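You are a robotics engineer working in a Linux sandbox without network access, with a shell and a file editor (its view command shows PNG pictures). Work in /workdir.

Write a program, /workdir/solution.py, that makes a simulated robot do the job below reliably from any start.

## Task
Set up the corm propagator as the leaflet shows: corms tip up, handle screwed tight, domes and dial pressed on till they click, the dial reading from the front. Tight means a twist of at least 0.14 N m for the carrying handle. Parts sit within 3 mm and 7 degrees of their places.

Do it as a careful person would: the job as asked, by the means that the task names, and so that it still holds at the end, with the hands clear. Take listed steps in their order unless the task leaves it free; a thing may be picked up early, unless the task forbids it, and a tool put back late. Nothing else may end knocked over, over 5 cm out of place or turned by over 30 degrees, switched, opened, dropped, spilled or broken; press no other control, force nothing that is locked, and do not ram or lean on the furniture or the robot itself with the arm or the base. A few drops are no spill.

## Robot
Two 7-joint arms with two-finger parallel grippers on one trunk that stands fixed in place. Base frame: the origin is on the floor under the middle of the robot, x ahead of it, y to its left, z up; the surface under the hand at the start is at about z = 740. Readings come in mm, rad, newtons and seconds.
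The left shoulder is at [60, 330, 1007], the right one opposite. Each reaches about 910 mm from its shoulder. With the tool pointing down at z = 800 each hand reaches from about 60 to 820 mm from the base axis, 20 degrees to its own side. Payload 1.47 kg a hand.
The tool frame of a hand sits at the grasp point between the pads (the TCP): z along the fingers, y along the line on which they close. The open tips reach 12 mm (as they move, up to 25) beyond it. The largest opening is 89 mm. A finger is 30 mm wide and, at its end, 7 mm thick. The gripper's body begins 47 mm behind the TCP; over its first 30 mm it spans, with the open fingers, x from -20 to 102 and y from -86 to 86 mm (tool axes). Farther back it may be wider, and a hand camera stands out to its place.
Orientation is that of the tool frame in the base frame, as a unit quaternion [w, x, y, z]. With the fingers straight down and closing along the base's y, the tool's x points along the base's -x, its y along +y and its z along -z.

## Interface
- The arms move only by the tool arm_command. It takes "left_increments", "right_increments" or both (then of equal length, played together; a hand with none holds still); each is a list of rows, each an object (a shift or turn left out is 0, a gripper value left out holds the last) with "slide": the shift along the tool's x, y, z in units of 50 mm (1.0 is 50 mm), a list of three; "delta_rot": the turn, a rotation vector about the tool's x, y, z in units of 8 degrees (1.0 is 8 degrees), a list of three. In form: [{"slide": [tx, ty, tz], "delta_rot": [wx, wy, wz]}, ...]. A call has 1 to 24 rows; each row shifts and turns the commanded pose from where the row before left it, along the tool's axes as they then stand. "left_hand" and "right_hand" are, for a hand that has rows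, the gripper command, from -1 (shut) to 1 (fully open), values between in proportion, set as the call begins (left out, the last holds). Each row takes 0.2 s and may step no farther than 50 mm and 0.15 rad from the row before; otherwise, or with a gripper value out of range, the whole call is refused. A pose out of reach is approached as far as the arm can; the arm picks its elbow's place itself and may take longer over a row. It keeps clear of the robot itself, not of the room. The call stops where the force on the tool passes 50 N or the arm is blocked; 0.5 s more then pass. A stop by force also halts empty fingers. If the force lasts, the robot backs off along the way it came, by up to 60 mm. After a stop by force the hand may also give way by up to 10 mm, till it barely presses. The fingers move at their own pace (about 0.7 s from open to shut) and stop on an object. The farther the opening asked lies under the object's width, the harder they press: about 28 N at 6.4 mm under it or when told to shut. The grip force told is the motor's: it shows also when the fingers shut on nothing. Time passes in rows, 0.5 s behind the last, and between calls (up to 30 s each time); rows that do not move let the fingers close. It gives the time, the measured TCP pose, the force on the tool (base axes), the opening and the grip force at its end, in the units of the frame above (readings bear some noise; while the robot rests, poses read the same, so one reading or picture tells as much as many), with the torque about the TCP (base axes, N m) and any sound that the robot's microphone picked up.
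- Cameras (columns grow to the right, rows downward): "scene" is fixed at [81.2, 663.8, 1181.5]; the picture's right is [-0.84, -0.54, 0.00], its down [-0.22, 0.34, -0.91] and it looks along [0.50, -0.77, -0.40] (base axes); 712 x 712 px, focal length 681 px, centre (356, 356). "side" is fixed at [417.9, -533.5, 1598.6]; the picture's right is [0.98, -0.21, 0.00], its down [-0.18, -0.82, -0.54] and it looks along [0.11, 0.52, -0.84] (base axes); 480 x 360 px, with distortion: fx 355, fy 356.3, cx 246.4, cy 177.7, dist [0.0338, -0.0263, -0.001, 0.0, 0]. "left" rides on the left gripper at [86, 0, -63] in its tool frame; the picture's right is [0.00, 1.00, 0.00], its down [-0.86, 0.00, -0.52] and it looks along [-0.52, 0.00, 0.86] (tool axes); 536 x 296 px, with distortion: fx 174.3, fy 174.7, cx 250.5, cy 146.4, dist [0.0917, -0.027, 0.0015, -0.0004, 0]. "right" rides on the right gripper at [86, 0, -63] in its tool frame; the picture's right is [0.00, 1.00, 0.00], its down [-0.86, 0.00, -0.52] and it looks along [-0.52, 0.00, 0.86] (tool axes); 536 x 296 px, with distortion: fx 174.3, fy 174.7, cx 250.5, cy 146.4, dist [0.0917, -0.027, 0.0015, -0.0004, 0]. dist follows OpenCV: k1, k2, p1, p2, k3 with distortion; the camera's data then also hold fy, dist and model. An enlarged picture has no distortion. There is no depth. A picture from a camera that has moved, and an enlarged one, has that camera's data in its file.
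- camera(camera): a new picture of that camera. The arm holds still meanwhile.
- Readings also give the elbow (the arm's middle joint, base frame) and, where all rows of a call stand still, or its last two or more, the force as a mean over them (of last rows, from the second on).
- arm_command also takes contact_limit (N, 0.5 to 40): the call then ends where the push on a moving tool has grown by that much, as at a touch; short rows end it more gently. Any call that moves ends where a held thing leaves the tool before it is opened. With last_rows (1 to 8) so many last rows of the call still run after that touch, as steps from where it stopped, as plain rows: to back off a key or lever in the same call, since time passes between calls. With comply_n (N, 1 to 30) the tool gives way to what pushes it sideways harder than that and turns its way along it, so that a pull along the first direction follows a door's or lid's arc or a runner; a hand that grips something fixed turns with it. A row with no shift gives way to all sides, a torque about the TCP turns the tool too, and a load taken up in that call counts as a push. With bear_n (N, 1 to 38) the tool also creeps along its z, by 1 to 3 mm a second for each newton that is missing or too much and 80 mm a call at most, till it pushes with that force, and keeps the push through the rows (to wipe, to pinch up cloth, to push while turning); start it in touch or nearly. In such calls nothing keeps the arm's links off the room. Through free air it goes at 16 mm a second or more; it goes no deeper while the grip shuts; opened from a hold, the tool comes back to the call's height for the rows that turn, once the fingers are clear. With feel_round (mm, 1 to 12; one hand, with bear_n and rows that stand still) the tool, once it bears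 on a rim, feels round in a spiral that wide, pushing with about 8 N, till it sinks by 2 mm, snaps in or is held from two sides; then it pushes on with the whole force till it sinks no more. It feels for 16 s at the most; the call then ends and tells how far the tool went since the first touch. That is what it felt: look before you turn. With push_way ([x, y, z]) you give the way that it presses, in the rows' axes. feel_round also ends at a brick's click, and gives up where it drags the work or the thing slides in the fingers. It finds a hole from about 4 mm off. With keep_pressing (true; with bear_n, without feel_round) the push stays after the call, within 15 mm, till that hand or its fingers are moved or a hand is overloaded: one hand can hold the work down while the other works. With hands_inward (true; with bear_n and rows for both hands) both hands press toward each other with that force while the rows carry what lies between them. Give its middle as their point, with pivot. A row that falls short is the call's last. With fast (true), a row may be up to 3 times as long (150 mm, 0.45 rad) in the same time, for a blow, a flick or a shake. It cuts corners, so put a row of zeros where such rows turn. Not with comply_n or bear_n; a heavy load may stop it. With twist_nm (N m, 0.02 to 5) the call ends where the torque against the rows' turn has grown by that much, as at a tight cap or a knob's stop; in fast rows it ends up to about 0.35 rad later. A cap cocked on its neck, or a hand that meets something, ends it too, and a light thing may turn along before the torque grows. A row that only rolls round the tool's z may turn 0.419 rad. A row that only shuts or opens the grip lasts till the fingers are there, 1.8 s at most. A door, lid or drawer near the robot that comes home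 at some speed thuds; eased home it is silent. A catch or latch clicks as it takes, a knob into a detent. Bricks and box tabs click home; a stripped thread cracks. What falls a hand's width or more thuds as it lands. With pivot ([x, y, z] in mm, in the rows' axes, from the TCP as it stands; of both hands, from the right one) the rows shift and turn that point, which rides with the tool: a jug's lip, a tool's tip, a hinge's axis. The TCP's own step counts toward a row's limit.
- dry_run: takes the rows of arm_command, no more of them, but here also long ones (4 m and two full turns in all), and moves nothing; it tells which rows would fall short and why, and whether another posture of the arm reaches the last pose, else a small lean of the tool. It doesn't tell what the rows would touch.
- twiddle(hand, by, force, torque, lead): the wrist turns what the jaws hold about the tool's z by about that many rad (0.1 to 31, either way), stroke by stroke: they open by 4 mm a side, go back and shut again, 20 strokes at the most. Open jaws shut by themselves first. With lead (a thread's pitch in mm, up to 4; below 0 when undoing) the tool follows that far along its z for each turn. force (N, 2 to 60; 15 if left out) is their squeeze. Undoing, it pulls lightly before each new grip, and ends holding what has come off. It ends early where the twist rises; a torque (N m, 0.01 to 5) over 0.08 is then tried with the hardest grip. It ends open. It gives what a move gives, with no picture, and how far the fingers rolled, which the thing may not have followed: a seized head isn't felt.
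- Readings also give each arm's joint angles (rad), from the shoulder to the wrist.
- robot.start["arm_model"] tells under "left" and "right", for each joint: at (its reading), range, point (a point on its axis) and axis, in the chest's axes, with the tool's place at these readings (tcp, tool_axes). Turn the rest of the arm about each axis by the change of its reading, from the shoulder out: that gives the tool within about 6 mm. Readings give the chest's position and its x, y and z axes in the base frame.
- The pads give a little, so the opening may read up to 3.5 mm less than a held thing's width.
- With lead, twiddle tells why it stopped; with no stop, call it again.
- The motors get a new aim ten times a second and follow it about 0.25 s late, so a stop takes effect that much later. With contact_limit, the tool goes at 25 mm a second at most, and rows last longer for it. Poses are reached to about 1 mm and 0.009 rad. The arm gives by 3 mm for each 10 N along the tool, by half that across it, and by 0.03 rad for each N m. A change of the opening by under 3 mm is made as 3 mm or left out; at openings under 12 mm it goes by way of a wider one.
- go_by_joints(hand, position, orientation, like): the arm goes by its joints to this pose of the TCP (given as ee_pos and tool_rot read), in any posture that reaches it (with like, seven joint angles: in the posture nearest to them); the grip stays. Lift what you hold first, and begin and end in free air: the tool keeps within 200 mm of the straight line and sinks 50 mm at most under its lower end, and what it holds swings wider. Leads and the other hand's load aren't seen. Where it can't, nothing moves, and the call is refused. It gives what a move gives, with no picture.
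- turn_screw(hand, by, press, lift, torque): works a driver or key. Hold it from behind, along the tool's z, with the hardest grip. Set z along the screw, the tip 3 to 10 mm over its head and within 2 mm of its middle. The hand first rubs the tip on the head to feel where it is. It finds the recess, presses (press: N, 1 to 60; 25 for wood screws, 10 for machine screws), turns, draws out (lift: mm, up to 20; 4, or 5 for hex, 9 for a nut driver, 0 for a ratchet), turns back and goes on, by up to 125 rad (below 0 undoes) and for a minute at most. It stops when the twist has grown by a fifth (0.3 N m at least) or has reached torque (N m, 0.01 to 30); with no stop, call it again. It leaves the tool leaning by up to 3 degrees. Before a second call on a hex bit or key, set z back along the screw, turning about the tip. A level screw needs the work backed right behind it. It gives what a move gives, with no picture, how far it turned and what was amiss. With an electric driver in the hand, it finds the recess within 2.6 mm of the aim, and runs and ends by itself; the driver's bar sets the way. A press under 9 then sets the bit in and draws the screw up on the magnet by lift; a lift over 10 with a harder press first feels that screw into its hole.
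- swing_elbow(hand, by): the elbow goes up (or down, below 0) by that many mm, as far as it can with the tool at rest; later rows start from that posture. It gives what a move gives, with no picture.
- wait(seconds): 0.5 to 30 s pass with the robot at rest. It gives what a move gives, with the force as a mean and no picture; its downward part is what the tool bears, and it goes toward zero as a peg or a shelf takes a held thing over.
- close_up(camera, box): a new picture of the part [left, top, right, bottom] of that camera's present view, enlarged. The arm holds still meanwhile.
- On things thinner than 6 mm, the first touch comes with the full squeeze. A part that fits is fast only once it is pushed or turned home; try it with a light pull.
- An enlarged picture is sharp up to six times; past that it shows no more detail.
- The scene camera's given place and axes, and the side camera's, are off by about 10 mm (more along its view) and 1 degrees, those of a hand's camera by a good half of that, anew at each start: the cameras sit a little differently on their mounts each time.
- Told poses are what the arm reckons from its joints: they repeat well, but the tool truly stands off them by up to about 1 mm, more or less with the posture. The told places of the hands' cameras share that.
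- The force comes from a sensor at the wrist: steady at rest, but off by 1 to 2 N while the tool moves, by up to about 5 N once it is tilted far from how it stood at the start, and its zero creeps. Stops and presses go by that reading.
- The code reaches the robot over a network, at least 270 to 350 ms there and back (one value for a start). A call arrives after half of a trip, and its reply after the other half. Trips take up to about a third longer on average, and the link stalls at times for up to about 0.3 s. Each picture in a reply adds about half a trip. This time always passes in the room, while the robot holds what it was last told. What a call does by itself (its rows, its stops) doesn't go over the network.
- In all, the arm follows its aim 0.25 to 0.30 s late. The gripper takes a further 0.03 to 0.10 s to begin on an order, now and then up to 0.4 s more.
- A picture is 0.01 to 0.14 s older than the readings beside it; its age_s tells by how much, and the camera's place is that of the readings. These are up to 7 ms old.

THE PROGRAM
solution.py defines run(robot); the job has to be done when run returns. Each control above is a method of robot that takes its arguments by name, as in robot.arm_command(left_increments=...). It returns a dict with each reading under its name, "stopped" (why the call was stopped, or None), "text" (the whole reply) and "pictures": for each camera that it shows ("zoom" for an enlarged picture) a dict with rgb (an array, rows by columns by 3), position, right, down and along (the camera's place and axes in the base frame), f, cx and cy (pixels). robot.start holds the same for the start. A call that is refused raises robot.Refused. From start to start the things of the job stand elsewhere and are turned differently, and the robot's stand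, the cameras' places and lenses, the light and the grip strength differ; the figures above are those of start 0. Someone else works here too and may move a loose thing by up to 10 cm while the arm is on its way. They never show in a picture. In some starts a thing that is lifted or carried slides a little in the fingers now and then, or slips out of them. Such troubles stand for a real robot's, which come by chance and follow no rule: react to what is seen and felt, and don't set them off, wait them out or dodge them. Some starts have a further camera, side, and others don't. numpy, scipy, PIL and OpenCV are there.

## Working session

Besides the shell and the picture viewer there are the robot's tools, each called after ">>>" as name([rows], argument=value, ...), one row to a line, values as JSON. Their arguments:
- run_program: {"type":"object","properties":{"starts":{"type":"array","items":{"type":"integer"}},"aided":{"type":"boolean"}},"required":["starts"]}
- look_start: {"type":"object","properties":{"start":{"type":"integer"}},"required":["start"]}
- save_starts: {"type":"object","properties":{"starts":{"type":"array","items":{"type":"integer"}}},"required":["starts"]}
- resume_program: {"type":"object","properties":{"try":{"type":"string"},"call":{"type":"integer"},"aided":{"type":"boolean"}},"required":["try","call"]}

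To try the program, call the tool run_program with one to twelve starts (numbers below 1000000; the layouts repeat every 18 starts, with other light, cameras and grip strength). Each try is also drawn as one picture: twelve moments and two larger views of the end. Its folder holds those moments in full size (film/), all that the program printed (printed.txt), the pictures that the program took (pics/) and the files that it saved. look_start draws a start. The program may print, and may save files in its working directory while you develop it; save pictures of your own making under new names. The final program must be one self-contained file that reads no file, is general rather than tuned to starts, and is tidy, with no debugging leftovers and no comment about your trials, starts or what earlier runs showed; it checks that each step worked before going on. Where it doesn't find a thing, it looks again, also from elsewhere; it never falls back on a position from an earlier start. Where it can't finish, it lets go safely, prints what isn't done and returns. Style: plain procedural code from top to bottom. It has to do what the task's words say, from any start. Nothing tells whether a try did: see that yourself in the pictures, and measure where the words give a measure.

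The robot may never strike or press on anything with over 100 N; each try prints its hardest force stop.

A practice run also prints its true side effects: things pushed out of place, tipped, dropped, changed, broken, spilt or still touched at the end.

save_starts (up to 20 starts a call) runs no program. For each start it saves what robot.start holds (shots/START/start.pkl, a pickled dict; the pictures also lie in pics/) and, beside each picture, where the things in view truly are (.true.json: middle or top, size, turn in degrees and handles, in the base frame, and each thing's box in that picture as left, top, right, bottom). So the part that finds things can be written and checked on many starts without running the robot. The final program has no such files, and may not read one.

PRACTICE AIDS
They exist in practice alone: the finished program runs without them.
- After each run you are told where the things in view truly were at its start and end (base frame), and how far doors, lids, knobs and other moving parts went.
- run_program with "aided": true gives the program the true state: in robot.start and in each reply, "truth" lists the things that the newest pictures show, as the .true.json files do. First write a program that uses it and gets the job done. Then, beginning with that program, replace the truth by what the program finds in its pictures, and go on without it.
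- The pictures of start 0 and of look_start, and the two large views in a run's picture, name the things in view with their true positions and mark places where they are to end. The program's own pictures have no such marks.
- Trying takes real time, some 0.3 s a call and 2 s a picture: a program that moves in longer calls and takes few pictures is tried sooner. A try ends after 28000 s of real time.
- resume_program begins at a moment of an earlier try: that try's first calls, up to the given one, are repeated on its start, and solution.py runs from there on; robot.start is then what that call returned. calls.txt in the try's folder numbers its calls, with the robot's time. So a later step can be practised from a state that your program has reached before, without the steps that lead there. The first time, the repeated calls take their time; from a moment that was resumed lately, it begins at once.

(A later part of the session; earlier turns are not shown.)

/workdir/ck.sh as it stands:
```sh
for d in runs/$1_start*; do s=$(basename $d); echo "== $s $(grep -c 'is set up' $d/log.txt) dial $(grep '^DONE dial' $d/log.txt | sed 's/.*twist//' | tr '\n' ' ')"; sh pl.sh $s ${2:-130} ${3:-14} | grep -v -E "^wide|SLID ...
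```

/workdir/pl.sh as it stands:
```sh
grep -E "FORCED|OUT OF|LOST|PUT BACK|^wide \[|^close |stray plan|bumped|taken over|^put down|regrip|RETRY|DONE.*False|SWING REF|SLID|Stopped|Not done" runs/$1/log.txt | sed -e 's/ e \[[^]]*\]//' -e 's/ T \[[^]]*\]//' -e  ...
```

>>> run_program(starts=[60,61,62,63,64,65,66,67])

```text
start 60: the program ran to its end; ended at 1307 s after 593 calls; force stops 0; side effects: none; picture: runs/050_start60/film.png
truly, at the start (base frame, mm): propagator base middle [586.0, -14.0, 756.0], turned -75.0 degrees; green cup middle [577.0, 315.0, 762.0], turned -90.0 degrees; dark corm middle [485.0, 348.0, 761.0], turned -90.0 degrees; black corm label middle [460.0, -235.0, 769.0], turned -90.0 degrees; green cup middle [577.0, 225.0, 762.0], turned -90.0 degrees; pale corm middle [485.0, 296.0, 761.0], turned -90.0 degrees; white corm label middle [503.0, -235.0, 769.0], turned -90.0 degrees; green cup middle [660.0, 315.0, 762.0], turned -90.0 degrees; dark corm middle [485.0, 192.0, 761.0], turned -90.0 degrees; black corm label middle [460.0, -300.0, 769.0], turned -90.0 degrees; green cup middle [647.0, 190.0, 762.0], turned -112.0 degrees; pale corm middle [485.0, 244.0, 761.0], turned -90.0 degrees; white corm label middle [503.0, -300.0, 769.0], turned -90.0 degrees; clear dome middle [577.0, -265.0, 770.0], turned -90.0 degrees; clear dome middle [577.0, -355.0, 770.0], turned -90.0 degrees; clear dome middle [667.0, -245.0, 770.0], turned -131.0 degrees
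truly, at the end (base frame, mm): propagator base middle [538.0, 0.0, 756.0], turned -91.0 degrees; green cup middle [510.0, -44.0, 774.0], turned -70.0 degrees; dark corm middle [512.0, 47.0, 798.0], turned -60.0 degrees; black corm label middle [512.0, 101.0, 781.0], turned -91.0 degrees; green cup middle [596.0, 44.0, 774.0], turned 118.0 degrees; pale corm middle [511.0, -44.0, 798.0], turned -130.0 degrees; white corm label middle [508.0, -99.0, 781.0], turned -91.0 degrees; green cup middle [595.0, -46.0, 774.0], turned -1.0 degrees; dark corm middle [596.0, 44.0, 798.0], turned 159.0 degrees; black corm label middle [597.0, 98.0, 781.0], turned -91.0 degrees; green cup middle [512.0, 46.0, 774.0], turned -52.0 degrees; pale corm middle [595.0, -45.0, 798.0], turned 1.0 degrees; white corm label middle [592.0, -101.0, 781.0], turned -91.0 degrees; clear dome middle [596.0, 44.0, 812.0], turned -61.0 degrees; clear dome middle [595.0, -46.0, 812.0], turned -70.0 degrees; clear dome middle [510.0, -44.0, 812.0], turned -102.0 degrees

start 61: the program ran to its end; ended at 1297 s after 595 calls; force stops 0; side effects: none; picture: runs/050_start61/film.png
truly, at the start (base frame, mm): propagator base middle [555.0, 87.0, 756.0], turned -93.0 degrees; green cup middle [522.0, 402.0, 762.0], turned -89.0 degrees; dark corm middle [429.0, 434.0, 761.0], turned -89.0 degrees; black corm label middle [410.0, -135.0, 769.0], turned -90.0 degrees; green cup middle [523.0, 312.0, 762.0], turned -89.0 degrees; pale corm middle [430.0, 382.0, 761.0], turned -89.0 degrees; white corm label middle [453.0, -135.0, 769.0], turned -90.0 degrees; green cup middle [605.0, 403.0, 762.0], turned -89.0 degrees; dark corm middle [431.0, 278.0, 761.0], turned -89.0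 degrees; black corm label middle [410.0, -200.0, 769.0], turned -90.0 degrees; green cup middle [630.0, 319.0, 762.0], turned -34.0 degrees; pale corm middle [431.0, 330.0, 761.0], turned -89.0 degrees; white corm label middle [453.0, -200.0, 769.0], turned -90.0 degrees; clear dome middle [527.0, -165.0, 770.0], turned -90.0 degrees; clear dome middle [527.0, -255.0, 770.0], turned -90.0 degrees; clear dome middle [610.0, -165.0, 770.0], turned -90.0 degrees
truly, at the end (base frame, mm): propagator base middle [528.0, 49.0, 756.0], turned -89.0 degrees; green cup middle [587.0, 5.0, 774.0], turned -9.0 degrees; dark corm middle [585.0, 96.0, 798.0], turned -68.0 degrees; black corm label middle [583.0, 151.0, 781.0], turned -89.0 degrees; green cup middle [585.0, 96.0, 774.0], turned 112.0 degrees; pale corm middle [503.0, 3.0, 798.0], turned -138.0 degrees; white corm label middle [586.0, -49.0, 781.0], turned -89.0 degrees; green cup middle [502.0, 3.0, 774.0], turned -78.0 degrees; dark corm middle [501.0, 94.0, 798.0], turned -48.0 degrees; black corm label middle [498.0, 149.0, 781.0], turned -89.0 degrees; green cup middle [501.0, 94.0, 774.0], turned -144.0 degrees; pale corm middle [586.0, 6.0, 798.0], turned -8.0 degrees; white corm label middle [505.0, -52.0, 781.0], turned -89.0 degrees; clear dome middle [502.0, 3.0, 812.0], turned -69.0 degrees; clear dome middle [501.0, 94.0, 812.0], turned -79.0 degrees; clear dome middle [585.0, 96.0, 812.0], turned -68.0 degrees

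start 62: the program ran to its end; ended at 1313 s after 594 calls; force stops 0; side effects: none; picture: runs/050_start62/film.png
truly, at the start (base frame, mm): propagator base middle [575.0, 95.0, 756.0], turned -87.0 degrees; green cup middle [577.0, 415.0, 762.0], turned -90.0 degrees; dark corm middle [485.0, 448.0, 761.0], turned -90.0 degrees; black corm label middle [460.0, -135.0, 769.0], turned -90.0 degrees; green cup middle [579.0, 269.0, 762.0], turned 146.0 degrees; pale corm middle [485.0, 396.0, 761.0], turned -90.0 degrees; white corm label middle [503.0, -135.0, 769.0], turned -90.0 degrees; green cup middle [660.0, 415.0, 762.0], turned -90.0 degrees; dark corm middle [485.0, 292.0, 761.0], turned -90.0 degrees; black corm label middle [460.0, -200.0, 769.0], turned -90.0 degrees; green cup middle [669.0, 313.0, 762.0], turned 178.0 degrees; pale corm middle [485.0, 344.0, 761.0], turned -90.0 degrees; white corm label middle [503.0, -200.0, 769.0], turned -90.0 degrees; clear dome middle [577.0, -165.0, 770.0], turned -90.0 degrees; clear dome middle [577.0, -255.0, 770.0], turned -90.0 degrees; clear dome middle [660.0, -165.0, 770.0], turned -90.0 degrees
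truly, at the end (base frame, mm): propagator base middle [541.0, 48.0, 756.0], turned -90.0 degrees; green cup middle [597.0, 3.0, 774.0], turned 0.0 degrees; dark corm middle [597.0, 93.0, 798.0], turned 41.0 degrees; black corm label middle [596.0, 148.0, 781.0], turned -90.0 degrees; green cup middle [514.0, 3.0, 774.0], turned 176.0 degrees; pale corm middle [514.0, 4.0, 798.0], turned -130.0 degrees; white corm label middle [596.0, -52.0, 781.0], turned -90.0 degrees; green cup middle [514.0, 93.0, 774.0], turned -40.0 degrees; dark corm middle [514.0, 93.0, 798.0], turned -50.0 degrees; black corm label middle [515.0, 147.0, 781.0], turned -90.0 degrees; green cup middle [598.0, 93.0, 774.0], turned 18.0 degrees; pale corm middle [597.0, 3.0, 798.0], turned -10.0 degrees; white corm label middle [514.0, -53.0, 781.0], turned -90.0 degrees; clear dome middle [514.0, 93.0, 812.0], turned -91.0 degrees; clear dome middle [514.0, 3.0, 812.0], turned -61.0 degrees; clear dome middle [598.0, 93.0, 812.0], turned -70.0 degrees

start 63: the program ran to its end; ended at 1285 s after 576 calls; force stops 0; side effects: none; picture: runs/050_start63/film.png
truly, at the start (base frame, mm): propagator base middle [607.0, 27.0, 756.0], turned -76.0 degrees; green cup middle [558.0, 356.0, 762.0], turned -89.0 degrees; dark corm middle [466.0, 388.0, 761.0], turned -89.0 degrees; black corm label middle [460.0, -185.0, 769.0], turned -90.0 degrees; green cup middle [579.0, 234.0, 762.0], turned 3.0 degrees; pale corm middle [467.0, 336.0, 761.0], turned -89.0 degrees; white corm label middle [503.0, -185.0, 769.0], turned -90.0 degrees; green cup middle [641.0, 357.0, 762.0], turned -89.0 degrees; dark corm middle [468.0, 232.0, 761.0], turned -89.0 degrees;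 black corm label middle [460.0, -250.0, 769.0], turned -90.0 degrees; green cup middle [658.0, 237.0, 762.0], turned -40.0 degrees; pale corm middle [467.0, 284.0, 761.0], turned -89.0 degrees; white corm label middle [503.0, -250.0, 769.0], turned -90.0 degrees; clear dome middle [577.0, -215.0, 770.0], turned -90.0 degrees; clear dome middle [577.0, -305.0, 770.0], turned -90.0 degrees; clear dome middle [660.0, -215.0, 770.0], turned -90.0 degrees
truly, at the end (base frame, mm): propagator base middle [540.0, 1.0, 756.0], turned -90.0 degrees; green cup middle [598.0, -43.0, 774.0], turned 1.0 degrees; dark corm middle [598.0, 46.0, 798.0], turned 51.0 degrees; black corm label middle [512.0, 101.0, 781.0], turned -90.0 degrees; green cup middle [514.0, 47.0, 774.0], turned 62.0 degrees; pale corm middle [514.0, -45.0, 798.0], turned -128.0 degrees; white corm label middle [597.0, -98.0, 781.0], turned -90.0 degrees; green cup middle [597.0, 46.0, 774.0], turned 111.0 degrees; dark corm middle [514.0, 46.0, 798.0], turned -50.0 degrees; black corm label middle [597.0, 102.0, 781.0], turned -90.0 degrees; green cup middle [514.0, -44.0, 774.0], turned -6.0 degrees; pale corm middle [598.0, -43.0, 798.0], turned 2.0 degrees; white corm label middle [512.0, -99.0, 781.0], turned -90.0 degrees; clear dome middle [514.0, 47.0, 812.0], turned -81.0 degrees; clear dome middle [514.0, -44.0, 812.0], turned -59.0 degrees; clear dome middle [597.0, 46.0, 812.0], turned -61.0 degrees

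start 64: the program ran to its end; ended at 1295 s after 578 calls; force stops 0; side effects: none; picture: runs/050_start64/film.png
truly, at the start (base frame, mm): propagator base middle [630.0, 9.0, 756.0], turned 87.0 degrees; green cup middle [623.0, 360.0, 762.0], turned -94.0 degrees; dark corm middle [533.0, 399.0, 761.0], turned -94.0 degrees; black corm label middle [510.0, -185.0, 769.0], turned -90.0 degrees; green cup middle [617.0, 270.0, 762.0], turned -94.0 degrees; pale corm middle [530.0, 347.0, 761.0], turned -94.0 degrees; white corm label middle [553.0, -185.0, 769.0], turned -90.0 degrees; green cup middle [705.0, 354.0, 762.0], turned -94.0 degrees; dark corm middle [523.0, 243.0, 761.0], turned -94.0 degrees; black corm label middle [510.0, -250.0, 769.0], turned -90.0 degrees; green cup middle [700.0, 264.0, 762.0], turned -94.0 degrees; pale corm middle [526.0, 295.0, 761.0], turned -94.0 degrees; white corm label middle [553.0, -250.0, 769.0], turned -90.0 degrees; clear dome middle [627.0, -215.0, 770.0], turned -90.0 degrees; clear dome middle [627.0, -305.0, 770.0], turned -90.0 degrees; clear dome middle [710.0, -215.0, 770.0], turned -90.0 degrees
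truly, at the end (base frame, mm): propagator base middle [556.0, 0.0, 756.0], turned -90.0 degrees; green cup middle [529.0, -45.0, 774.0], turned -75.0 degrees; dark corm middle [530.0, 46.0, 798.0], turned -62.0 degrees; black corm label middle [529.0, 100.0, 781.0], turned -90.0 degrees; green cup middle [614.0, -45.0, 774.0], turned 15.0 degrees; pale corm middle [613.0, -45.0, 798.0], turned -15.0 degrees; white corm label middle [527.0, -100.0, 781.0], turned -90.0 degrees; green cup middle [530.0, 45.0, 774.0], turned -33.0 degrees; dark corm middle [613.0, 44.0, 798.0], turned 64.0 degrees; black corm label middle [615.0, 100.0, 781.0], turned -90.0 degrees; green cup middle [614.0, 45.0, 774.0], turned 115.0 degrees; pale corm middle [529.0, -45.0, 798.0], turned -133.0 degrees; white corm label middle [613.0, -100.0, 781.0], turned -90.0 degrees; clear dome middle [614.0, -45.0, 812.0], turned -81.0 degrees; clear dome middle [530.0, 45.0, 812.0], turned -68.0 degrees; clear dome middle [614.0, 45.0, 812.0], turned -60.0 degrees

start 65: the program ran to its end; ended at 1586 s after 734 calls; force stops 0; side effects: none; picture: runs/050_start65/film.png
truly, at the start (base frame, mm): propagator base middle [722.0, 34.0, 756.0], turned -83.0 degrees; green cup middle [677.0, 365.0, 762.0], turned -90.0 degrees; dark corm middle [585.0, 398.0, 761.0], turned -90.0 degrees; black corm label middle [560.0, -185.0, 769.0], turned -90.0 degrees; green cup middle [677.0, 275.0, 762.0], turned -90.0 degrees; pale corm middle [585.0, 346.0, 761.0], turned -90.0 degrees; white corm label middle [603.0, -185.0, 769.0], turned -90.0 degrees; green cup middle [760.0, 365.0, 762.0], turned -90.0 degrees; dark corm middle [585.0, 242.0, 761.0], turned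 -90.0 degrees; black corm label middle [560.0, -250.0, 769.0], turned -90.0 degrees; green cup middle [746.0, 227.0, 762.0], turned -91.0 degrees; pale corm middle [585.0, 294.0, 761.0], turned -90.0 degrees; white corm label middle [603.0, -250.0, 769.0], turned -90.0 degrees; clear dome middle [677.0, -215.0, 770.0], turned -90.0 degrees; clear dome middle [677.0, -305.0, 770.0], turned -90.0 degrees; clear dome middle [760.0, -215.0, 770.0], turned -90.0 degrees
truly, at the end (base frame, mm): propagator base middle [575.0, 1.0, 756.0], turned -90.0 degrees; green cup middle [633.0, 46.0, 774.0], turned 109.0 degrees; dark corm middle [632.0, 47.0, 798.0], turned 12.0 degrees; black corm label middle [547.0, 101.0, 781.0], turned -90.0 degrees; green cup middle [632.0, -44.0, 774.0], turned 20.0 degrees; pale corm middle [548.0, -43.0, 798.0], turned -139.0 degrees; white corm label middle [546.0, -98.0, 781.0], turned -91.0 degrees; green cup middle [549.0, 47.0, 774.0], turned 158.0 degrees; dark corm middle [548.0, 47.0, 798.0], turned -51.0 degrees; black corm label middle [634.0, 101.0, 781.0], turned -90.0 degrees; green cup middle [548.0, -43.0, 774.0], turned -60.0 degrees; pale corm middle [632.0, -44.0, 798.0], turned 0.0 degrees; white corm label middle [630.0, -100.0, 781.0], turned -91.0 degrees; clear dome middle [633.0, 46.0, 812.0], turned -61.0 degrees; clear dome middle [632.0, -44.0, 812.0], turned -70.0 degrees; clear dome middle [549.0, 47.0, 812.0], turned -71.0 degrees

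start 66: the program ran to its end; ended at 1296 s after 591 calls; force stops 0; side effects: none; picture: runs/050_start66/film.png
truly, at the start (base frame, mm): propagator base middle [656.0, 66.0, 756.0], turned -93.0 degrees; green cup middle [619.0, 422.0, 762.0], turned -84.0 degrees; dark corm middle [524.0, 445.0, 761.0], turned -84.0 degrees; black corm label middle [510.0, -135.0, 769.0], turned -90.0 degrees; green cup middle [628.0, 332.0, 762.0], turned -84.0 degrees; pale corm middle [529.0, 394.0, 761.0], turned -84.0 degrees; white corm label middle [553.0, -135.0, 769.0], turned -90.0 degrees; green cup middle [701.0, 430.0, 762.0], turned -84.0 degrees; dark corm middle [539.0, 290.0, 761.0], turned -84.0 degrees; black corm label middle [510.0, -200.0, 769.0], turned -90.0 degrees; green cup middle [708.0, 317.0, 762.0], turned 99.0 degrees; pale corm middle [534.0, 342.0, 761.0], turned -84.0 degrees; white corm label middle [553.0, -200.0, 769.0], turned -90.0 degrees; clear dome middle [627.0, -165.0, 770.0], turned -90.0 degrees; clear dome middle [627.0, -255.0, 770.0], turned -90.0 degrees; clear dome middle [710.0, -165.0, 770.0], turned -90.0 degrees
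truly, at the end (base frame, mm): propagator base middle [563.0, 48.0, 756.0], turned -89.0 degrees; green cup middle [620.0, 93.0, 774.0], turned 46.0 degrees; dark corm middle [619.0, 94.0, 798.0], turned 46.0 degrees; black corm label middle [619.0, 149.0, 781.0], turned -89.0 degrees; green cup middle [537.0, 3.0, 774.0], turned -127.0 degrees; pale corm middle [537.0, 2.0, 798.0], turned -134.0 degrees; white corm label middle [620.0, -52.0, 781.0], turned -89.0 degrees; green cup middle [621.0, 4.0, 774.0], turned -3.0 degrees; dark corm middle [536.0, 93.0, 798.0], turned -54.0 degrees; black corm label middle [535.0, 147.0, 781.0], turned -89.0 degrees; green cup middle [536.0, 93.0, 774.0], turned 159.0 degrees; pale corm middle [622.0, 5.0, 798.0], turned -3.0 degrees; white corm label middle [538.0, -52.0, 781.0], turned -89.0 degrees; clear dome middle [620.0, 93.0, 812.0], turned -70.0 degrees; clear dome middle [536.0, 93.0, 812.0], turned -81.0 degrees; clear dome middle [537.0, 3.0, 812.0], turned -60.0 degrees

start 67: the program ran to its end; ended at 1288 s after 592 calls; force stops 0; side effects: none; picture: runs/050_start67/film.png
truly, at the start (base frame, mm): propagator base middle [640.0, 84.0, 756.0], turned -98.0 degrees; green cup middle [626.0, 410.0, 762.0], turned -88.0 degrees; dark corm middle [533.0, 440.0, 761.0], turned -88.0 degrees; black corm label middle [510.0, -135.0, 769.0], turned -90.0 degrees; green cup middle [625.0, 297.0, 762.0], turned 114.0 degrees; pale corm middle [535.0, 388.0, 761.0], turned -88.0 degrees; white corm label middle [553.0, -135.0, 769.0], turned -90.0 degrees; green cup middle [709.0, 412.0, 762.0], turned -88.0 degrees; dark corm middle [538.0, 284.0, 761.0], turned -88.0 degrees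; black corm label middle [510.0, -200.0, 769.0], turned -90.0 degrees; green cup middle [733.0, 338.0, 762.0], turned -112.0 degrees; pale corm middle [536.0, 336.0, 761.0], turned -88.0 degrees; white corm label middle [553.0, -200.0, 769.0], turned -90.0 degrees; clear dome middle [627.0, -165.0, 770.0], turned -90.0 degrees; clear dome middle [627.0, -255.0, 770.0], turned -90.0 degrees; clear dome middle [710.0, -165.0, 770.0], turned -90.0 degrees
truly, at the end (base frame, mm): propagator base middle [563.0, 51.0, 756.0], turned -88.0 degrees; green cup middle [622.0, 9.0, 774.0], turned 4.0 degrees; dark corm middle [620.0, 98.0, 798.0], turned 43.0 degrees; black corm label middle [618.0, 153.0, 781.0], turned -88.0 degrees; green cup middle [538.0, 6.0, 774.0], turned 135.0 degrees; pale corm middle [539.0, 7.0, 798.0], turned -136.0 degrees; white corm label middle [624.0, -47.0, 781.0], turned -89.0 degrees; green cup middle [619.0, 98.0, 774.0], turned 94.0 degrees; dark corm middle [536.0, 96.0, 798.0], turned -48.0 degrees; black corm label middle [534.0, 151.0, 781.0], turned -88.0 degrees; green cup middle [536.0, 96.0, 774.0], turned 138.0 degrees; pale corm middle [621.0, 9.0, 798.0], turned -6.0 degrees; white corm label middle [540.0, -49.0, 781.0], turned -88.0 degrees; clear dome middle [619.0, 98.0, 812.0], turned -68.0 degrees; clear dome middle [536.0, 96.0, 812.0], turned -79.0 degrees; clear dome middle [538.0, 6.0, 812.0], turned -68.0 degrees
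```

```bash
cd /workdir; sh ck.sh 050
```

```text
== 050_start60 1 dial  -0.5 True  
== 050_start61 1 dial  -0.4 True  
== 050_start62 1 dial  -0.4 True  
== 050_start63 1 dial  -1.9 True  
== 050_start64 1 dial  -0.7 True  
== 050_start65 1 dial  -0.8 True  
LOST dark corm [631.  54. 806.]
close corm [566, 174.45, 747.45] lean 86.94 match 0.94/183 score 0.32 
stray plan width: 33.7, way: any, yaw: 88.1, tilt: 0, hand: left, merit: 3.2, room: 5.7}
put down [662. 363. 783.] 45 0 24.581280821408868
close corm [675.82, 353.3, 751.16] lean 85.48 match 0.84/179 score 0.71 
stray plan width: 16, way: side, yaw: 146.2, tilt: -0.5, slant: 85, hand: left, merit: 11.2, room: 3.8}
close corm [564.63, 82.78, 949.04] lean 3.04 match 0.97/140 score 0.33 
stray plan {way: top, yaw: 266.7, tilt: -13, slant: -10, width: 15.7, hand: right, merit: 19.5, room: 2.8}
   taken over 919.6 [564.9, 79.3, 989.1] F [-0.3, 0.1, 0.6] gap 15.6 27.8 
== 050_start66 1 dial  -1.5 True  
carried handle [578.13, 47.51, 775.22] lean 0.27 match 0.94/178 SLID [-0.4 -0.8  8.6] 
carried label [537.09, -51.71, 783.85] lean 0.26 match 0.97/56 SLID [-0.3 -0.1  3.4] 
== 050_start67 1 dial  -0.6 True  
```

```bash
cd /workdir && ls && cat mkfinal.sh mk.sh && wc -l p*.py
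```

```text
__pycache__
bak1
bak2
bak3
bak4
bak5
c0L.npy
c0R.npy
ck.sh
cp.py
dbg.py
dev.py
ed.py
fitbase.py
fitfing.py
geo.py
lib0.py
lib1.py
log.txt
mk.sh
mkfinal.sh
mkx.sh
mont.py
p1_shapes.py
p2_fit.py
p2b_find.py
p2c_stray.py
p3_move.py
p4_plan.py
p5_look.py
p6_base.py
p7_parts.py
p7b_recover.py
p8_run.py
pics
pl.sh
pr.sh
runs
sheet.py
shots
solution.py
start0
sv.py
t1.py
t10.py
t11.py
t12.py
t2.py
t3.py
t4.py
t5.py
t6.py
t7.py
t7.sh
t8.py
t9.py
tv.py
v
vis0.py
x0.py
x1.py
x10.py
x11.py
x12.py
x2.py
x20.py
x21.py
x3.py
x30.py
x31.py
x4.py
x5.py
x6.py
x7.py
x8.py
x9.py
xlib.py
cat p1_shapes.py p2_fit.py p2b_find.py p2c_stray.py p3_move.py p4_plan.py p5_look.py p6_base.py p7_parts.py p7b_recover.py p8_run.py | grep -v '#dbg$' > solution.py
python3 -m py_compile solution.py && wc -l solution.py
cat p1_shapes.py p2_fit.py p2b_find.py p2c_stray.py dbg.py p3_move.py p4_plan.py p5_look.py p6_base.py p7_parts.py p7b_recover.py p8_run.py > solution.py; echo "RESUME = '$1'" >> solution.py; python3 -m py_compile solution.py
  267 p1_shapes.py
  132 p2_fit.py
  108 p2b_find.py
  137 p2c_stray.py
  162 p3_move.py
  177 p4_plan.py
  141 p5_look.py
   98 p6_base.py
  278 p7_parts.py
  211 p7b_recover.py
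  148 p8_run.py
 1859 total
```

```bash
cd /workdir && mkdir -p bak6 && cp p*.py dbg.py bak6/ && sh mkfinal.sh && sed -n 1,420p solution.py
```

```text
1809 solution.py
from itertools import product

import cv2
import numpy as np
from scipy import ndimage
from scipy.spatial.transform import Rotation as Rot

UP = np.array([0.0, 0.0, 1.0])
SIDE = {"left": 1, "right": -1}
OTHER = {"left": "right", "right": "left"}
OPEN = 88.8
TABLE = 740.0
HIGH = 980.0
# What is known of the table and of the arms.
STATE = {"edge": np.inf, "leaflet": 870, "base": None, "trays": {}, "loose": {}, "stands": [], "seated": []}
ARMS = {"left": {}, "right": {}}

# ---------------------------------------------------------------- shapes
# All sizes are in mm. A thing's origin is the middle of its foot; that of the base lies under
# its stud, with x to the right and y to the back. Round parts are given as (height, radius).
PROFILES = {
    "cup": [(0, 19.5), (36, 23.5)],
    "corm": [(0, 6), (4, 8), (19, 8), (25, 5.8), (27, 3), (34, 0.6)],
    "dome": [(0, 26.8), (5.4, 26.8), (5.5, 23.5), (36.3, 22), (39.8, 19), (40, 7), (50.5, 7), (52, 5.8)],
    "dial": [(0, 17), (16, 17), (17.3, 15.5)],
    "handle": [(0, 7.5), (13.5, 7.5), (18, 4.75), (93, 4.75), (96, 15), (110.5, 15), (114.7, 11)],
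}
CORNERS = [(-1, -1), (1, -1), (-1, 1), (1, 1)]
PLATE = 16.0
RINGS = [np.array([45.0 * i, 42.0 * j, PLATE]) for i, j in CORNERS]
SLOTS = [np.array([100.0 * i, 42.0 * j, PLATE]) for i, j in CORNERS]
DIAL_RING = np.array([0.0, -90.0, PLATE])
TRAY = (144.0, 123.0)


def turn(degrees):
    c, s = np.cos(np.radians(degrees)), np.sin(np.radians(degrees))
    return np.array([[c, -s, 0], [s, c, 0], [0, 0, 1.0]])


def unit(v):
    return v / (np.linalg.norm(v, axis=-1, keepdims=True) + 1e-12)


def wrap(degrees):
    return (degrees + 180) % 360 - 180


def yaw_of(R):
    return np.degrees(np.arctan2(R[1, 0], R[0, 0]))


def lean_of(R):
    return np.degrees(np.arccos(np.clip(R[2, 2], -1, 1)))


def to_world(frame, P):
    return np.asarray(P, float) @ frame["R"].T + frame["p"]


def to_local(frame, P):
    return (np.asarray(P, float) - frame["p"]) @ frame["R"]


def placed(frame, thing):
    """A thing that is given in a frame, as it stands in the world."""
    return dict(thing, p=to_world(frame, thing["p"]), R=frame["R"] @ thing["R"])


def relative(frame, thing):
    return dict(thing, p=to_local(frame, thing["p"]), R=frame["R"].T @ thing["R"])


def tip_z(gap):
    """How far the fingertips reach beyond the TCP at this opening."""
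    return np.sqrt(55.0 ** 2 - (35.5 - (OPEN - gap) / 2) ** 2) - 30.0


def box_distance(P, middle, half):
    d = np.abs(P - middle) - half
    return np.linalg.norm(np.maximum(d, 0), axis=-1) + np.minimum(d.max(-1), 0)


def round_distance(P, profile):
    z, r = np.array(profile, float).T
    side = np.hypot(P[..., 0], P[..., 1]) - np.interp(P[..., 2], z, r)
    d = np.stack([side, np.maximum(z[0] - P[..., 2], P[..., 2] - z[-1])], -1)
    return np.linalg.norm(np.maximum(d, 0), axis=-1) + np.minimum(d.max(-1), 0)


def hand_boxes(gap):
    """The gripper as boxes (middle, half sizes) in the tool frame."""
    tip, y = tip_z(gap), gap / 2
    knuckle = 51 + 0.42 * gap
    boxes = [((0, 0, -62), (24, 50, 15)), ((0, 0, -150), (37, 50, 73)),
             ((-44, 0, -99), (12, 18, 20)), ((90, 0, -80), (16, 13, 18)), ((56, 0, -108), (22, 6, 18))]
    for s in (-1, 1):
        boxes += [((0, s * (y + 3.5), tip - 20), (16, 3.5, 20)),
                  ((0, s * (y + 10), tip - 27), (10, 3.5, 17)),
                  ((0, s * (y + 10), tip - 50), (15, 11, 10)),
                  ((0, s * (y + knuckle) / 2, tip - 66), (8, (knuckle - y) / 2, 16))]
    return [(np.array(m, float), np.array(h, float)) for m, h in boxes]


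def distance(thing, P):
    """Rough signed distance of world points from a thing."""
    Q, kind = to_local(thing, P), thing["kind"]
    if kind == "hand":
        parts = [box_distance(Q, m, h) for m, h in hand_boxes(thing["gap"])]
    elif kind == "tray":
        hollow = box_distance(Q, (0, 0, 54), (TRAY[0] - 4, TRAY[1] - 4, 50))
        parts = [np.maximum(box_distance(Q, (0, 0, 7.5), TRAY + (7.5,)), -hollow)]
    elif kind == "label":
        parts = [box_distance(Q, (0, 0, 13), (6, 1.5, 13)), box_distance(Q, (0, 0, 38), (16, 1.5, 12))]
    elif kind == "block":
        parts = [np.maximum(box_distance(Q, (0, 0, 8), (12.25, 7.65, 8)), -box_distance(Q, (0, 0, 8), (6.5, 2, 20)))]
    elif kind == "cup":
        parts = [np.maximum(round_distance(Q, PROFILES[kind]), -round_distance(Q, [(25, 8.9), (60, 8.9)]))]
    elif kind == "collar":
        parts = [np.maximum(round_distance(Q, [(0, 15), (8, 15)]), 9 - np.hypot(Q[..., 0], Q[..., 1]))]
    elif kind == "base":
        parts = [box_distance(Q, (0, -15, 8), (120, 97.5, 8)), round_distance(Q, [(16, 4), (26.5, 4), (28, 2.7)])]
        parts += [box_distance(Q, s + (0, 0, 8), (10.2, 5.6, 8)) for s in SLOTS]
        for c, inner, outer, top in [(c, 22.5, 25.5, 11) for c in RINGS] + [(DIAL_RING, 18.2, 20.5, 6)]:
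            wall = round_distance(Q - c, [(0, outer), (top, outer)])
            parts.append(np.maximum(wall, inner - np.hypot(Q[..., 0] - c[0], Q[..., 1] - c[1])))
    else:
        parts = [round_distance(Q, PROFILES[kind])]
    return np.min(parts, axis=0)


# An outline is an array of edge samples: point, direction of the edge, way to its brighter side.
def circle(middle, radius, bright=0, count=48):
    a = np.arange(count) * 2 * np.pi / count
    out = np.c_[np.cos(a), np.sin(a), 0 * a]
    return np.c_[np.add(middle, radius * out), np.cross(UP, out), out * bright]


def line(a, b, bright=(0, 0, 0), step=2.0):
    a, b = np.array(a, float), np.array(b, float)
    count = max(2, int(np.linalg.norm(b - a) / step))
    s = (np.arange(count)[:, None] + 0.5) / count
    return np.c_[a + s * (b - a), np.tile(unit(b - a), (count, 1)), np.tile(bright, (count, 1))]


def rectangle(middle, hx, hy, bright=0, cut=1.0, step=2.0):
    sides = []
    for s in (-1, 1):
        sides.append(line((cut - hx, s * hy, 0), (hx - cut, s * hy, 0), (0, s * bright, 0), step))
        sides.append(line((s * hx, cut - hy, 0), (s * hx, hy - cut, 0), (s * bright, 0, 0), step))
    sides = np.vstack(sides)
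    sides[:, :3] += middle
    return sides


def flanks(eye, low, high, step=2.0):
    """The two silhouette lines of a cone between two (height, radius) pairs."""
    (z0, r0), (z1, r1) = low, high
    ratio = (r0 + (r1 - r0) * (eye[2] - z0) / (z1 - z0)) / max(np.hypot(eye[0], eye[1]), 1e-6)
    if abs(ratio) > 0.9:
        return np.zeros((0, 9))
    lines = []
    for s in (-1, 1):
        a = np.arctan2(eye[1], eye[0]) + s * np.arccos(ratio)
        out = np.array([np.cos(a), np.sin(a), 0])
        lines.append(line(r0 * out + z0 * UP, r1 * out + z1 * UP, step=step))
    return np.vstack(lines)


def outline(thing, eye):
    """The edges of a thing in its own frame, for an eye at that place."""
    kind = thing["kind"]
    if kind == "hand":
        tip, y, edges = tip_z(thing["gap"]), thing["gap"] / 2, []
        for s in (-1, 1):
            edges += [line((15.3, s * (y + 7.2), tip - 13), (15.3, s * (y + 7.2), tip - 3), (0, s, 0), 1),
                      line((15.3, s * (y + 2.5), tip - 1.5), (15.3, s * (y + 6), tip - 1.5), UP, 0.4),
                      line((-12, s * y, tip - 0.7), (12, s * y, tip - 0.7), UP),
                      line((-15, s * y, tip - 25), (-15, s * y, tip - 6), (-1, 0, 0))]
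    elif kind == "tray":
        edges = [rectangle(15 * UP, *TRAY, cut=15, step=8)]
    elif kind == "block":
        edges = [rectangle(16 * UP, 12.25, 7.65, step=0.7)]
    elif kind == "collar":
        edges = [circle(8 * UP, 15)]
    elif kind == "base":
        edges = [circle(DIAL_RING + 6 * UP, 20.5, -1), circle(DIAL_RING + 5.3 * UP, 17.4, 1)]
        if thing.get("rough"):
            edges += [rectangle((0, -15, 15), 120, 97.5, cut=8, step=3)]
        for ring, slot in zip(RINGS, SLOTS):
            edges += [circle(ring + 11 * UP, 25.5, -1), circle(ring + 9.8 * UP, 21.25, 1),
                      rectangle(slot + 16.1 * UP, 10.25, 5.6, -1), rectangle(slot + 14.7 * UP, 6.5, 1.87, 1)]
    elif kind == "label":
        edges = []
        for y in (-1.5, 1.5):
            edges += [line((-15, y, 50), (15, y, 50))]
            for s in (-1, 1):
                edges += [line((s * 16, y, 27), (s * 16, y, 49)), line((s * 7, y, 26), (s * 15, y, 26)),
                          line((s * 6, y, 1), (s * 6, y, 25)), line((s * 0.5, y, 0), (s * 5.5, y, 0))]
        edges += [line((s * 16, -1, z), (s * 16, 1, z), step=0.5) for s in (-1, 1) for z in (26, 50)]
        edges += [line((s * 6, -1, 0), (s * 6, 1, 0), step=0.5) for s in (-1, 1)]
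    else:
        shape = PROFILES[kind]
        edges = [flanks(eye, a, b) for a, b in zip(shape, shape[1:]) if b[0] - a[0] > 3]
        rims = {"cup": [(0.8, 19.6, 0), (36, 23.45, 0), (34, 19.9, -1), (31, 8.9, 1)],
                "corm": [(4, 8, 0) if unit(eye)[2] > 0.6 else (0.4, 6.4, 0), (27, 3, 0)],
                "dome": [(5.4, 26.8, 0), (36.3, 22, 0), (40.3, 7, -1), (50.5, 7, -1)],
                "dial": [(0, 17, 0), (16, 16.9, 0), (17.3, 14.8, -1)],
                "handle": [(0, 7.5, 0), (96, 14.9, 0), (110.5, 14.9, 0), (114.7, 11, 0)]}[kind]
        edges += [circle(z * UP, r, bright, int(16 + 2 * r)) for z, r, bright in rims]
    return np.vstack(edges)


def disc(z, radius, count=8):
    return circle(z * UP, radius, count=count)[:, :3]


BRIM = rectangle(10 * UP, TRAY[0] - 14, TRAY[1] - 14, step=25)[:, :3]
PLAQUE = [(x, 0, z) for x in (-13, 0, 13) for z in (29, 47)]
TEXT = [(x, 0, z) for x in (-8, 0, 8) for z in (34, 42)]
TAB = [(x, 0, z) for x in (-3, 3) for z in (4, 13, 22)]
SPROUT = [("green", True, disc(31, 0.7)), ("green", False, disc(31, 9))]
HOLDER = [("wood", True, [(x, y, 10) for x in (-9, 9) for y in (-4, 4)]), ("wood", False, [(-20, 0, 10), (20, 0, 10)])]
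# Where a thing shows (or doesn't show) a colour.
MARKS = {
    "brown tray": [("brown", True, BRIM)],
    "purple tray": [("purple", True, BRIM)],
    "base": [("pale", True, disc(16, 78, 16))],
    "cup": [("green", True, disc(35, 22, 12)), ("pale", True, disc(34, 15))],
    "dark corm": SPROUT + [("dark", True, disc(16, 4.5))],
    "pale corm": SPROUT + [("dark", False, disc(16, 4.5)), ("wood", True, disc(16, 4.5))],
    "dome": [("pale", True, disc(52, 3.5)), ("green", False, disc(36, 21)), ("wood", False, disc(38, 15))],
    "dial": [("pale", True, disc(17.3, 11.5)), ("pale", False, disc(17.3, 20))],
    "handle": [("wood", True, np.r_[disc(114, 7), disc(103, 9)])],
    "black label": HOLDER + [("dark", True, PLAQUE)],
    "white label": HOLDER + [("pale", True, PLAQUE)],
}
STRAY_MARKS = dict(MARKS, **{
    "cup": [("green", True, [(0, -22, 33), (0, 22, 33), (21, 0, 25), (20, 0, 12)])],
    "dome": [("pale", True, disc(47, 4)), ("glassy", True, np.r_[disc(10, 17), disc(26, 17)])],
    "dial": [("gold", True, disc(14, 16.2, 12))],
    "black label": [("black", True, TAB), ("lettered", True, TEXT)],
    "white label": [("pale", True, TAB + PLAQUE), ("lettered", True, TEXT)],
})
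# Upright cylinders (x, y, top, radius) that a thing fits in.
COLUMNS = {
    "cup": [(0, 0, 36, 23.5)],
    "corm": [(0, 0, 25, 8), (0, 0, 34, 3)],
    "dome": [(0, 0, 6, 27), (0, 0, 40, 23.5), (0, 0, 52, 7)],
    "dial": [(0, 0, 17.3, 17)],
    "handle": [(0, 0, 115, 15)],
    "label": [(x, 0, 50, 3) for x in range(-14, 15, 7)] + [(-5, 0, 16, 9), (5, 0, 16, 9)],
    "collar": [(0, 0, 8, 15)],
    "block": [(-5, 0, 16, 9), (5, 0, 16, 9)],
    "tray": [(x, y, 15, 3) for x, y, _ in rectangle(0, TRAY[0] - 3, TRAY[1] - 3, step=12)[:, :3]],
    "base": [(0, 0, 28, 4), (0, -90, 22, 20.5)] + [(x, y, 27, 25.5) for x, y, _ in RINGS]
            + [(x + shift, y, 32, 7.5) for x, y, _ in SLOTS for shift in (-5, 5)],
}
# What corms and labels stand in on their trays.
STANDS = {kind: [{"kind": stand, "p": np.zeros(3), "R": np.eye(3)}] for kind, stand in (("corm", "collar"), ("label", "block"))}
# How a thing is held: height of the fingertips over its foot, its width there, opening on the way to it.
GRIPS = {"handle": (92.5, 29.6, 48), "dial": (8.5, 33.6, 46), "cup": (22, 46.1, 62), "corm": (12.5, 15.7, 28),
         "dome": (42, 14.1, 28), "label": (34, 2.9, 16), "slot": (3, 11.2, 26)}
# How a lying part is held so that its top stays free for the other hand: where along it the pads' middle may be,
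# and how far the fingertips go past its axis, at least and at most.
SIDE_GRIPS = {"handle": ((70, 60, 50, 40), 3.5, 8), "dial": ((-8.5,), 6, 12), "cup": ((4, -2), 6, 12),
              "corm": ((-4.5,), 3, 7), "dome": ((24,), 6, 12), "label": ((7, 0), 0, 3)}


# ---------------------------------------------------------------- pictures
def make_view(picture):
    left, _, right = np.linalg.svd(np.c_[picture["right"], picture["down"], picture["along"]])
    return {"p": np.array(picture["position"], float), "R": left @ right, "rgb": picture["rgb"],
            "f": picture["f"], "fy": picture.get("fy", picture["f"]), "cx": picture["cx"],
            "cy": picture["cy"], "dist": picture.get("dist", np.zeros(5)), "hands": [], "white": np.ones(3)}


def project(view, P):
    c = to_local(view, P)
    z = np.maximum(c[..., 2], 1.0)
    x, y = c[..., 0] / z, c[..., 1] / z
    if np.any(view["dist"]):
        k1, k2, p1, p2, k3 = view["dist"]
        r2 = np.minimum(x * x + y * y, 3.2)
        gain = 1 + r2 * (k1 + r2 * (k2 + r2 * k3))
        x, y = (x * gain + 2 * p1 * x * y + p2 * (r2 + 2 * x * x),
                y * gain + p1 * (r2 + 2 * y * y) + 2 * p2 * x * y)
    return np.stack([view["cx"] + view["f"] * x, view["cy"] + view["fy"] * y], -1)


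def in_picture(view, uv, border=3):
    height, width = view["rgb"].shape[:2]
    return (uv.min(-1) > border) & (uv[..., 0] < width - 1 - border) & (uv[..., 1] < height - 1 - border)


def hidden(view, P, things, margin, start=0.0):
    """Which points have one of the things between them and the camera."""
    steps = start + np.r_[np.arange(0, 12, 1.5), np.arange(12, 130, 4.0), np.arange(130, 300, 8.0)]
    way = view["p"] - P
    steps = np.minimum(steps, np.linalg.norm(way, axis=1)[:, None] - 45)
    ray = P[:, None] + unit(way)[:, None] * steps[..., None]
    result = np.zeros(len(P), bool)
    for thing in things:
        reach = {"base": 170, "hand": 130, "handle": 120}.get(thing["kind"], 60)
        near = np.linalg.norm(ray - thing["p"], axis=-1) < reach
        blocked = np.zeros(near.shape, bool)
        blocked[near] = distance(thing, ray[near]) < margin
        result |= blocked.any(1)
    return result


def visible_edges(view, thing, others, clip=True):
    if thing.get("parts"):
        whole = [dict(thing, parts=[])] + [placed(thing, part) for part in thing["parts"]]
        return np.vstack([visible_edges(view, one, [other for other in whole if other is not one] + list(others))
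                          for one in whole])
    E = outline(thing, to_local(thing, view["p"]))
    E = np.c_[to_world(thing, E[:, :3]), E[:, 3:6] @ thing["R"].T, E[:, 6:] @ thing["R"].T]
    E = E[in_picture(view, project(view, E[:, :3]))] if clip else E
    if thing["kind"] == "hand" or not len(E):
        return E
    keep = ~hidden(view, E[:, :3], view["hands"] + list(others), 0.8)
    if thing["kind"] == "dome":
        keep &= ~((to_local(thing, E[:, :3])[:, 2] > 40) & hidden(view, E[:, :3], [thing], -0.3, 1.5))
    elif thing["kind"] == "cup":
        inner = np.hypot(*to_local(thing, E[:, :3])[:, :2].T) < 20.4
        high = to_local(thing, E[:, :3])[:, 2] > 25
        ray = unit(to_local(thing, view["p"]) - to_local(thing, E[:, :3]))
        rise = (36 - to_local(thing, E[:, :3])[:, 2]) / np.maximum(ray[:, 2], 0.05)
        mouth = np.hypot(*(to_local(thing, E[:, :3]) + ray * rise[:, None])[:, :2].T)
        keep &= np.where(inner & high, mouth < 21.4, ~hidden(view, E[:, :3], [thing], -0.3, 1.5))
    elif thing["kind"] not in ("base", "tray"):
        keep &= ~hidden(view, E[:, :3], [thing], -0.2, 1.0)
    return E[keep]


def find_edges(view, E, reach):
    """The nearest clear edge in the picture across each sample: place, normal, weight, px per mm."""
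    P = E[:, :3]
    uv = project(view, P)
    along = unit(project(view, P + 0.2 * E[:, 3:6]) - uv)
    normal = np.c_[along[:, 1], -along[:, 0]]
    normal[((project(view, P + 0.2 * E[:, 6:]) - uv) * normal).sum(1) < 0] *= -1
    scale = view["f"] / to_local(view, P)[:, 2]
    span = np.maximum(reach * scale, 2.0)
    blur = max(0.7, np.median(span) / 10)
    image = cv2.GaussianBlur(view["rgb"].astype(np.float32), (0, 0), blur)
    ticks = np.linspace(-1, 1, 31)
    profile = 0
    for k in (-1.5, 0, 1.5):
        q = uv[:, None] + (ticks * span[:, None])[..., None] * normal[:, None] + k * along[:, None]
        q = q.astype(np.float32)
        profile = profile + cv2.remap(image, q[..., 0], q[..., 1], cv2.INTER_CUBIC,
                                      borderMode=cv2.BORDER_REPLICATE) / 3
    slope = (profile[:, 2:] - profile[:, :-2]) / (span[:, None, None] * 2 / 15) * 2.5 * np.hypot(blur, 1)
    step = np.where(E[:, 6:].any(1)[:, None], slope.mean(2), np.sqrt((slope ** 2).mean(2)))
    peak = (step[:, 1:-1] >= step[:, 2:]) & (step[:, 1:-1] >= step[:, :-2])
    score = peak * np.sqrt(np.maximum(step[:, 1:-1], 0)) * np.exp(-ticks[2:-2] ** 2)
    i, rows = score.argmax(1) + 1, np.arange(len(P))
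    a, b, c = step[rows, i - 1], step[rows, i], step[rows, i + 1]
    shift = (ticks[i + 1] + np.clip(0.5 * (a - c) / (a - 2 * b + c - 1e-9), -1, 1) / 15) * span
    found = uv + shift[:, None] * normal
    weight = np.clip((b - 3) / 10, 0, 1) * (score.max(1) > 0) * in_picture(view, found)
    return found, normal, weight, scale


def fit(thing, views, spread, reaches=(3, 2, 1.2, 0.8), others=(), axes=np.eye(3), pivot=None):
    """Moves a copy of the thing till its edges match the pictures. spread is the leeway along and
    about the axes, in mm and degrees. The copy's 'match' is the share of its edges that were found."""
    pivot = thing["p"] if pivot is None else pivot
    spread = np.r_[spread[:3], np.radians(spread[3:])]
    free = np.flatnonzero(spread)

    def posed(x):
        R = Rot.from_rotvec(axes @ (x * spread)[3:]).as_matrix()
        return dict(thing, p=pivot + R @ (thing["p"] - pivot) + axes @ (x * spread)[:3], R=R @ thing["R"])

    def misfit(x):
        moved = posed(x)
        return np.concatenate([((project(view, to_world(moved, P)) - found) * normal).sum(1) / scale
                               for view, P, found, normal, _, scale in seen])

    x, error, weight, scale = np.zeros(6), np.zeros(0), np.zeros(0), np.ones(0)
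    for reach in reaches:
        seen, moved = [], posed(x)
        for view in views:
            E = visible_edges(view, moved, others)
            if len(E):
                seen.append((view, to_local(moved, E[:, :3])) + find_edges(view, E, reach))
        if not seen:
            return dict(thing, match=0.0, count=0)
        weight, scale = (np.concatenate([s[k] for s in seen]) for k in (4, 5))
        for _ in range(4):
            error = misfit(x)
            J = np.array([(misfit(x + 1e-3 * np.eye(6)[k]) - error) / 1e-3 for k in free]).T.reshape(len(error), -1)
            w = weight / (1 + (error / (0.25 * reach)) ** 2) / 0.5 ** 2
            x[free] -= np.linalg.solve(J.T @ (J * w[:, None]) + np.eye(len(free)), J.T @ (w * error) + x[free])
    good = weight * (np.abs(misfit(x)) < np.maximum(0.5, 0.8 / scale))
    return dict(posed(x), match=float(good.mean()), count=len(good))


# ---------------------------------------------------------------- finding things
def ramp(value, low, high):
    return np.clip((value - low) / (high - low), 0, 1)


def evidence(view, slack):
    """Pictures that tell how clear an edge of each of eight directions is within 'slack' pixels,
    and how well each pixel fits a few colours."""
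    rgb = cv2.GaussianBlur(view["rgb"].astype(np.float32), (0, 0), 0.8)
    image = cv2.GaussianBlur(np.log(rgb + 12), (0, 0), max(0.7, slack / 3))
    dv, du = np.gradient(image, axis=(0, 1))
    across = [np.sqrt(((du * np.cos(a) + dv * np.sin(a)) ** 2).mean(2)) for a in np.arange(8) * np.pi / 8]
    disc = cv2.getStructuringElement(cv2.MORPH_ELLIPSE, (2 * round(slack) + 1,) * 2)
    edges = []
    for k in range(8):
        clear = ramp((across[k] - 1.5 * across[k - 4]) * max(1.5, slack / 2), 0.01, 0.06).astype(np.float32)
        edges.append((cv2.dilate(clear, disc) + cv2.GaussianBlur(clear, (0, 0), slack / 2)) / 2)
    red, green, blue = np.moveaxis((rgb + 1) / view["white"], 2, 0)
    light = np.maximum(red, np.maximum(green, blue))
```

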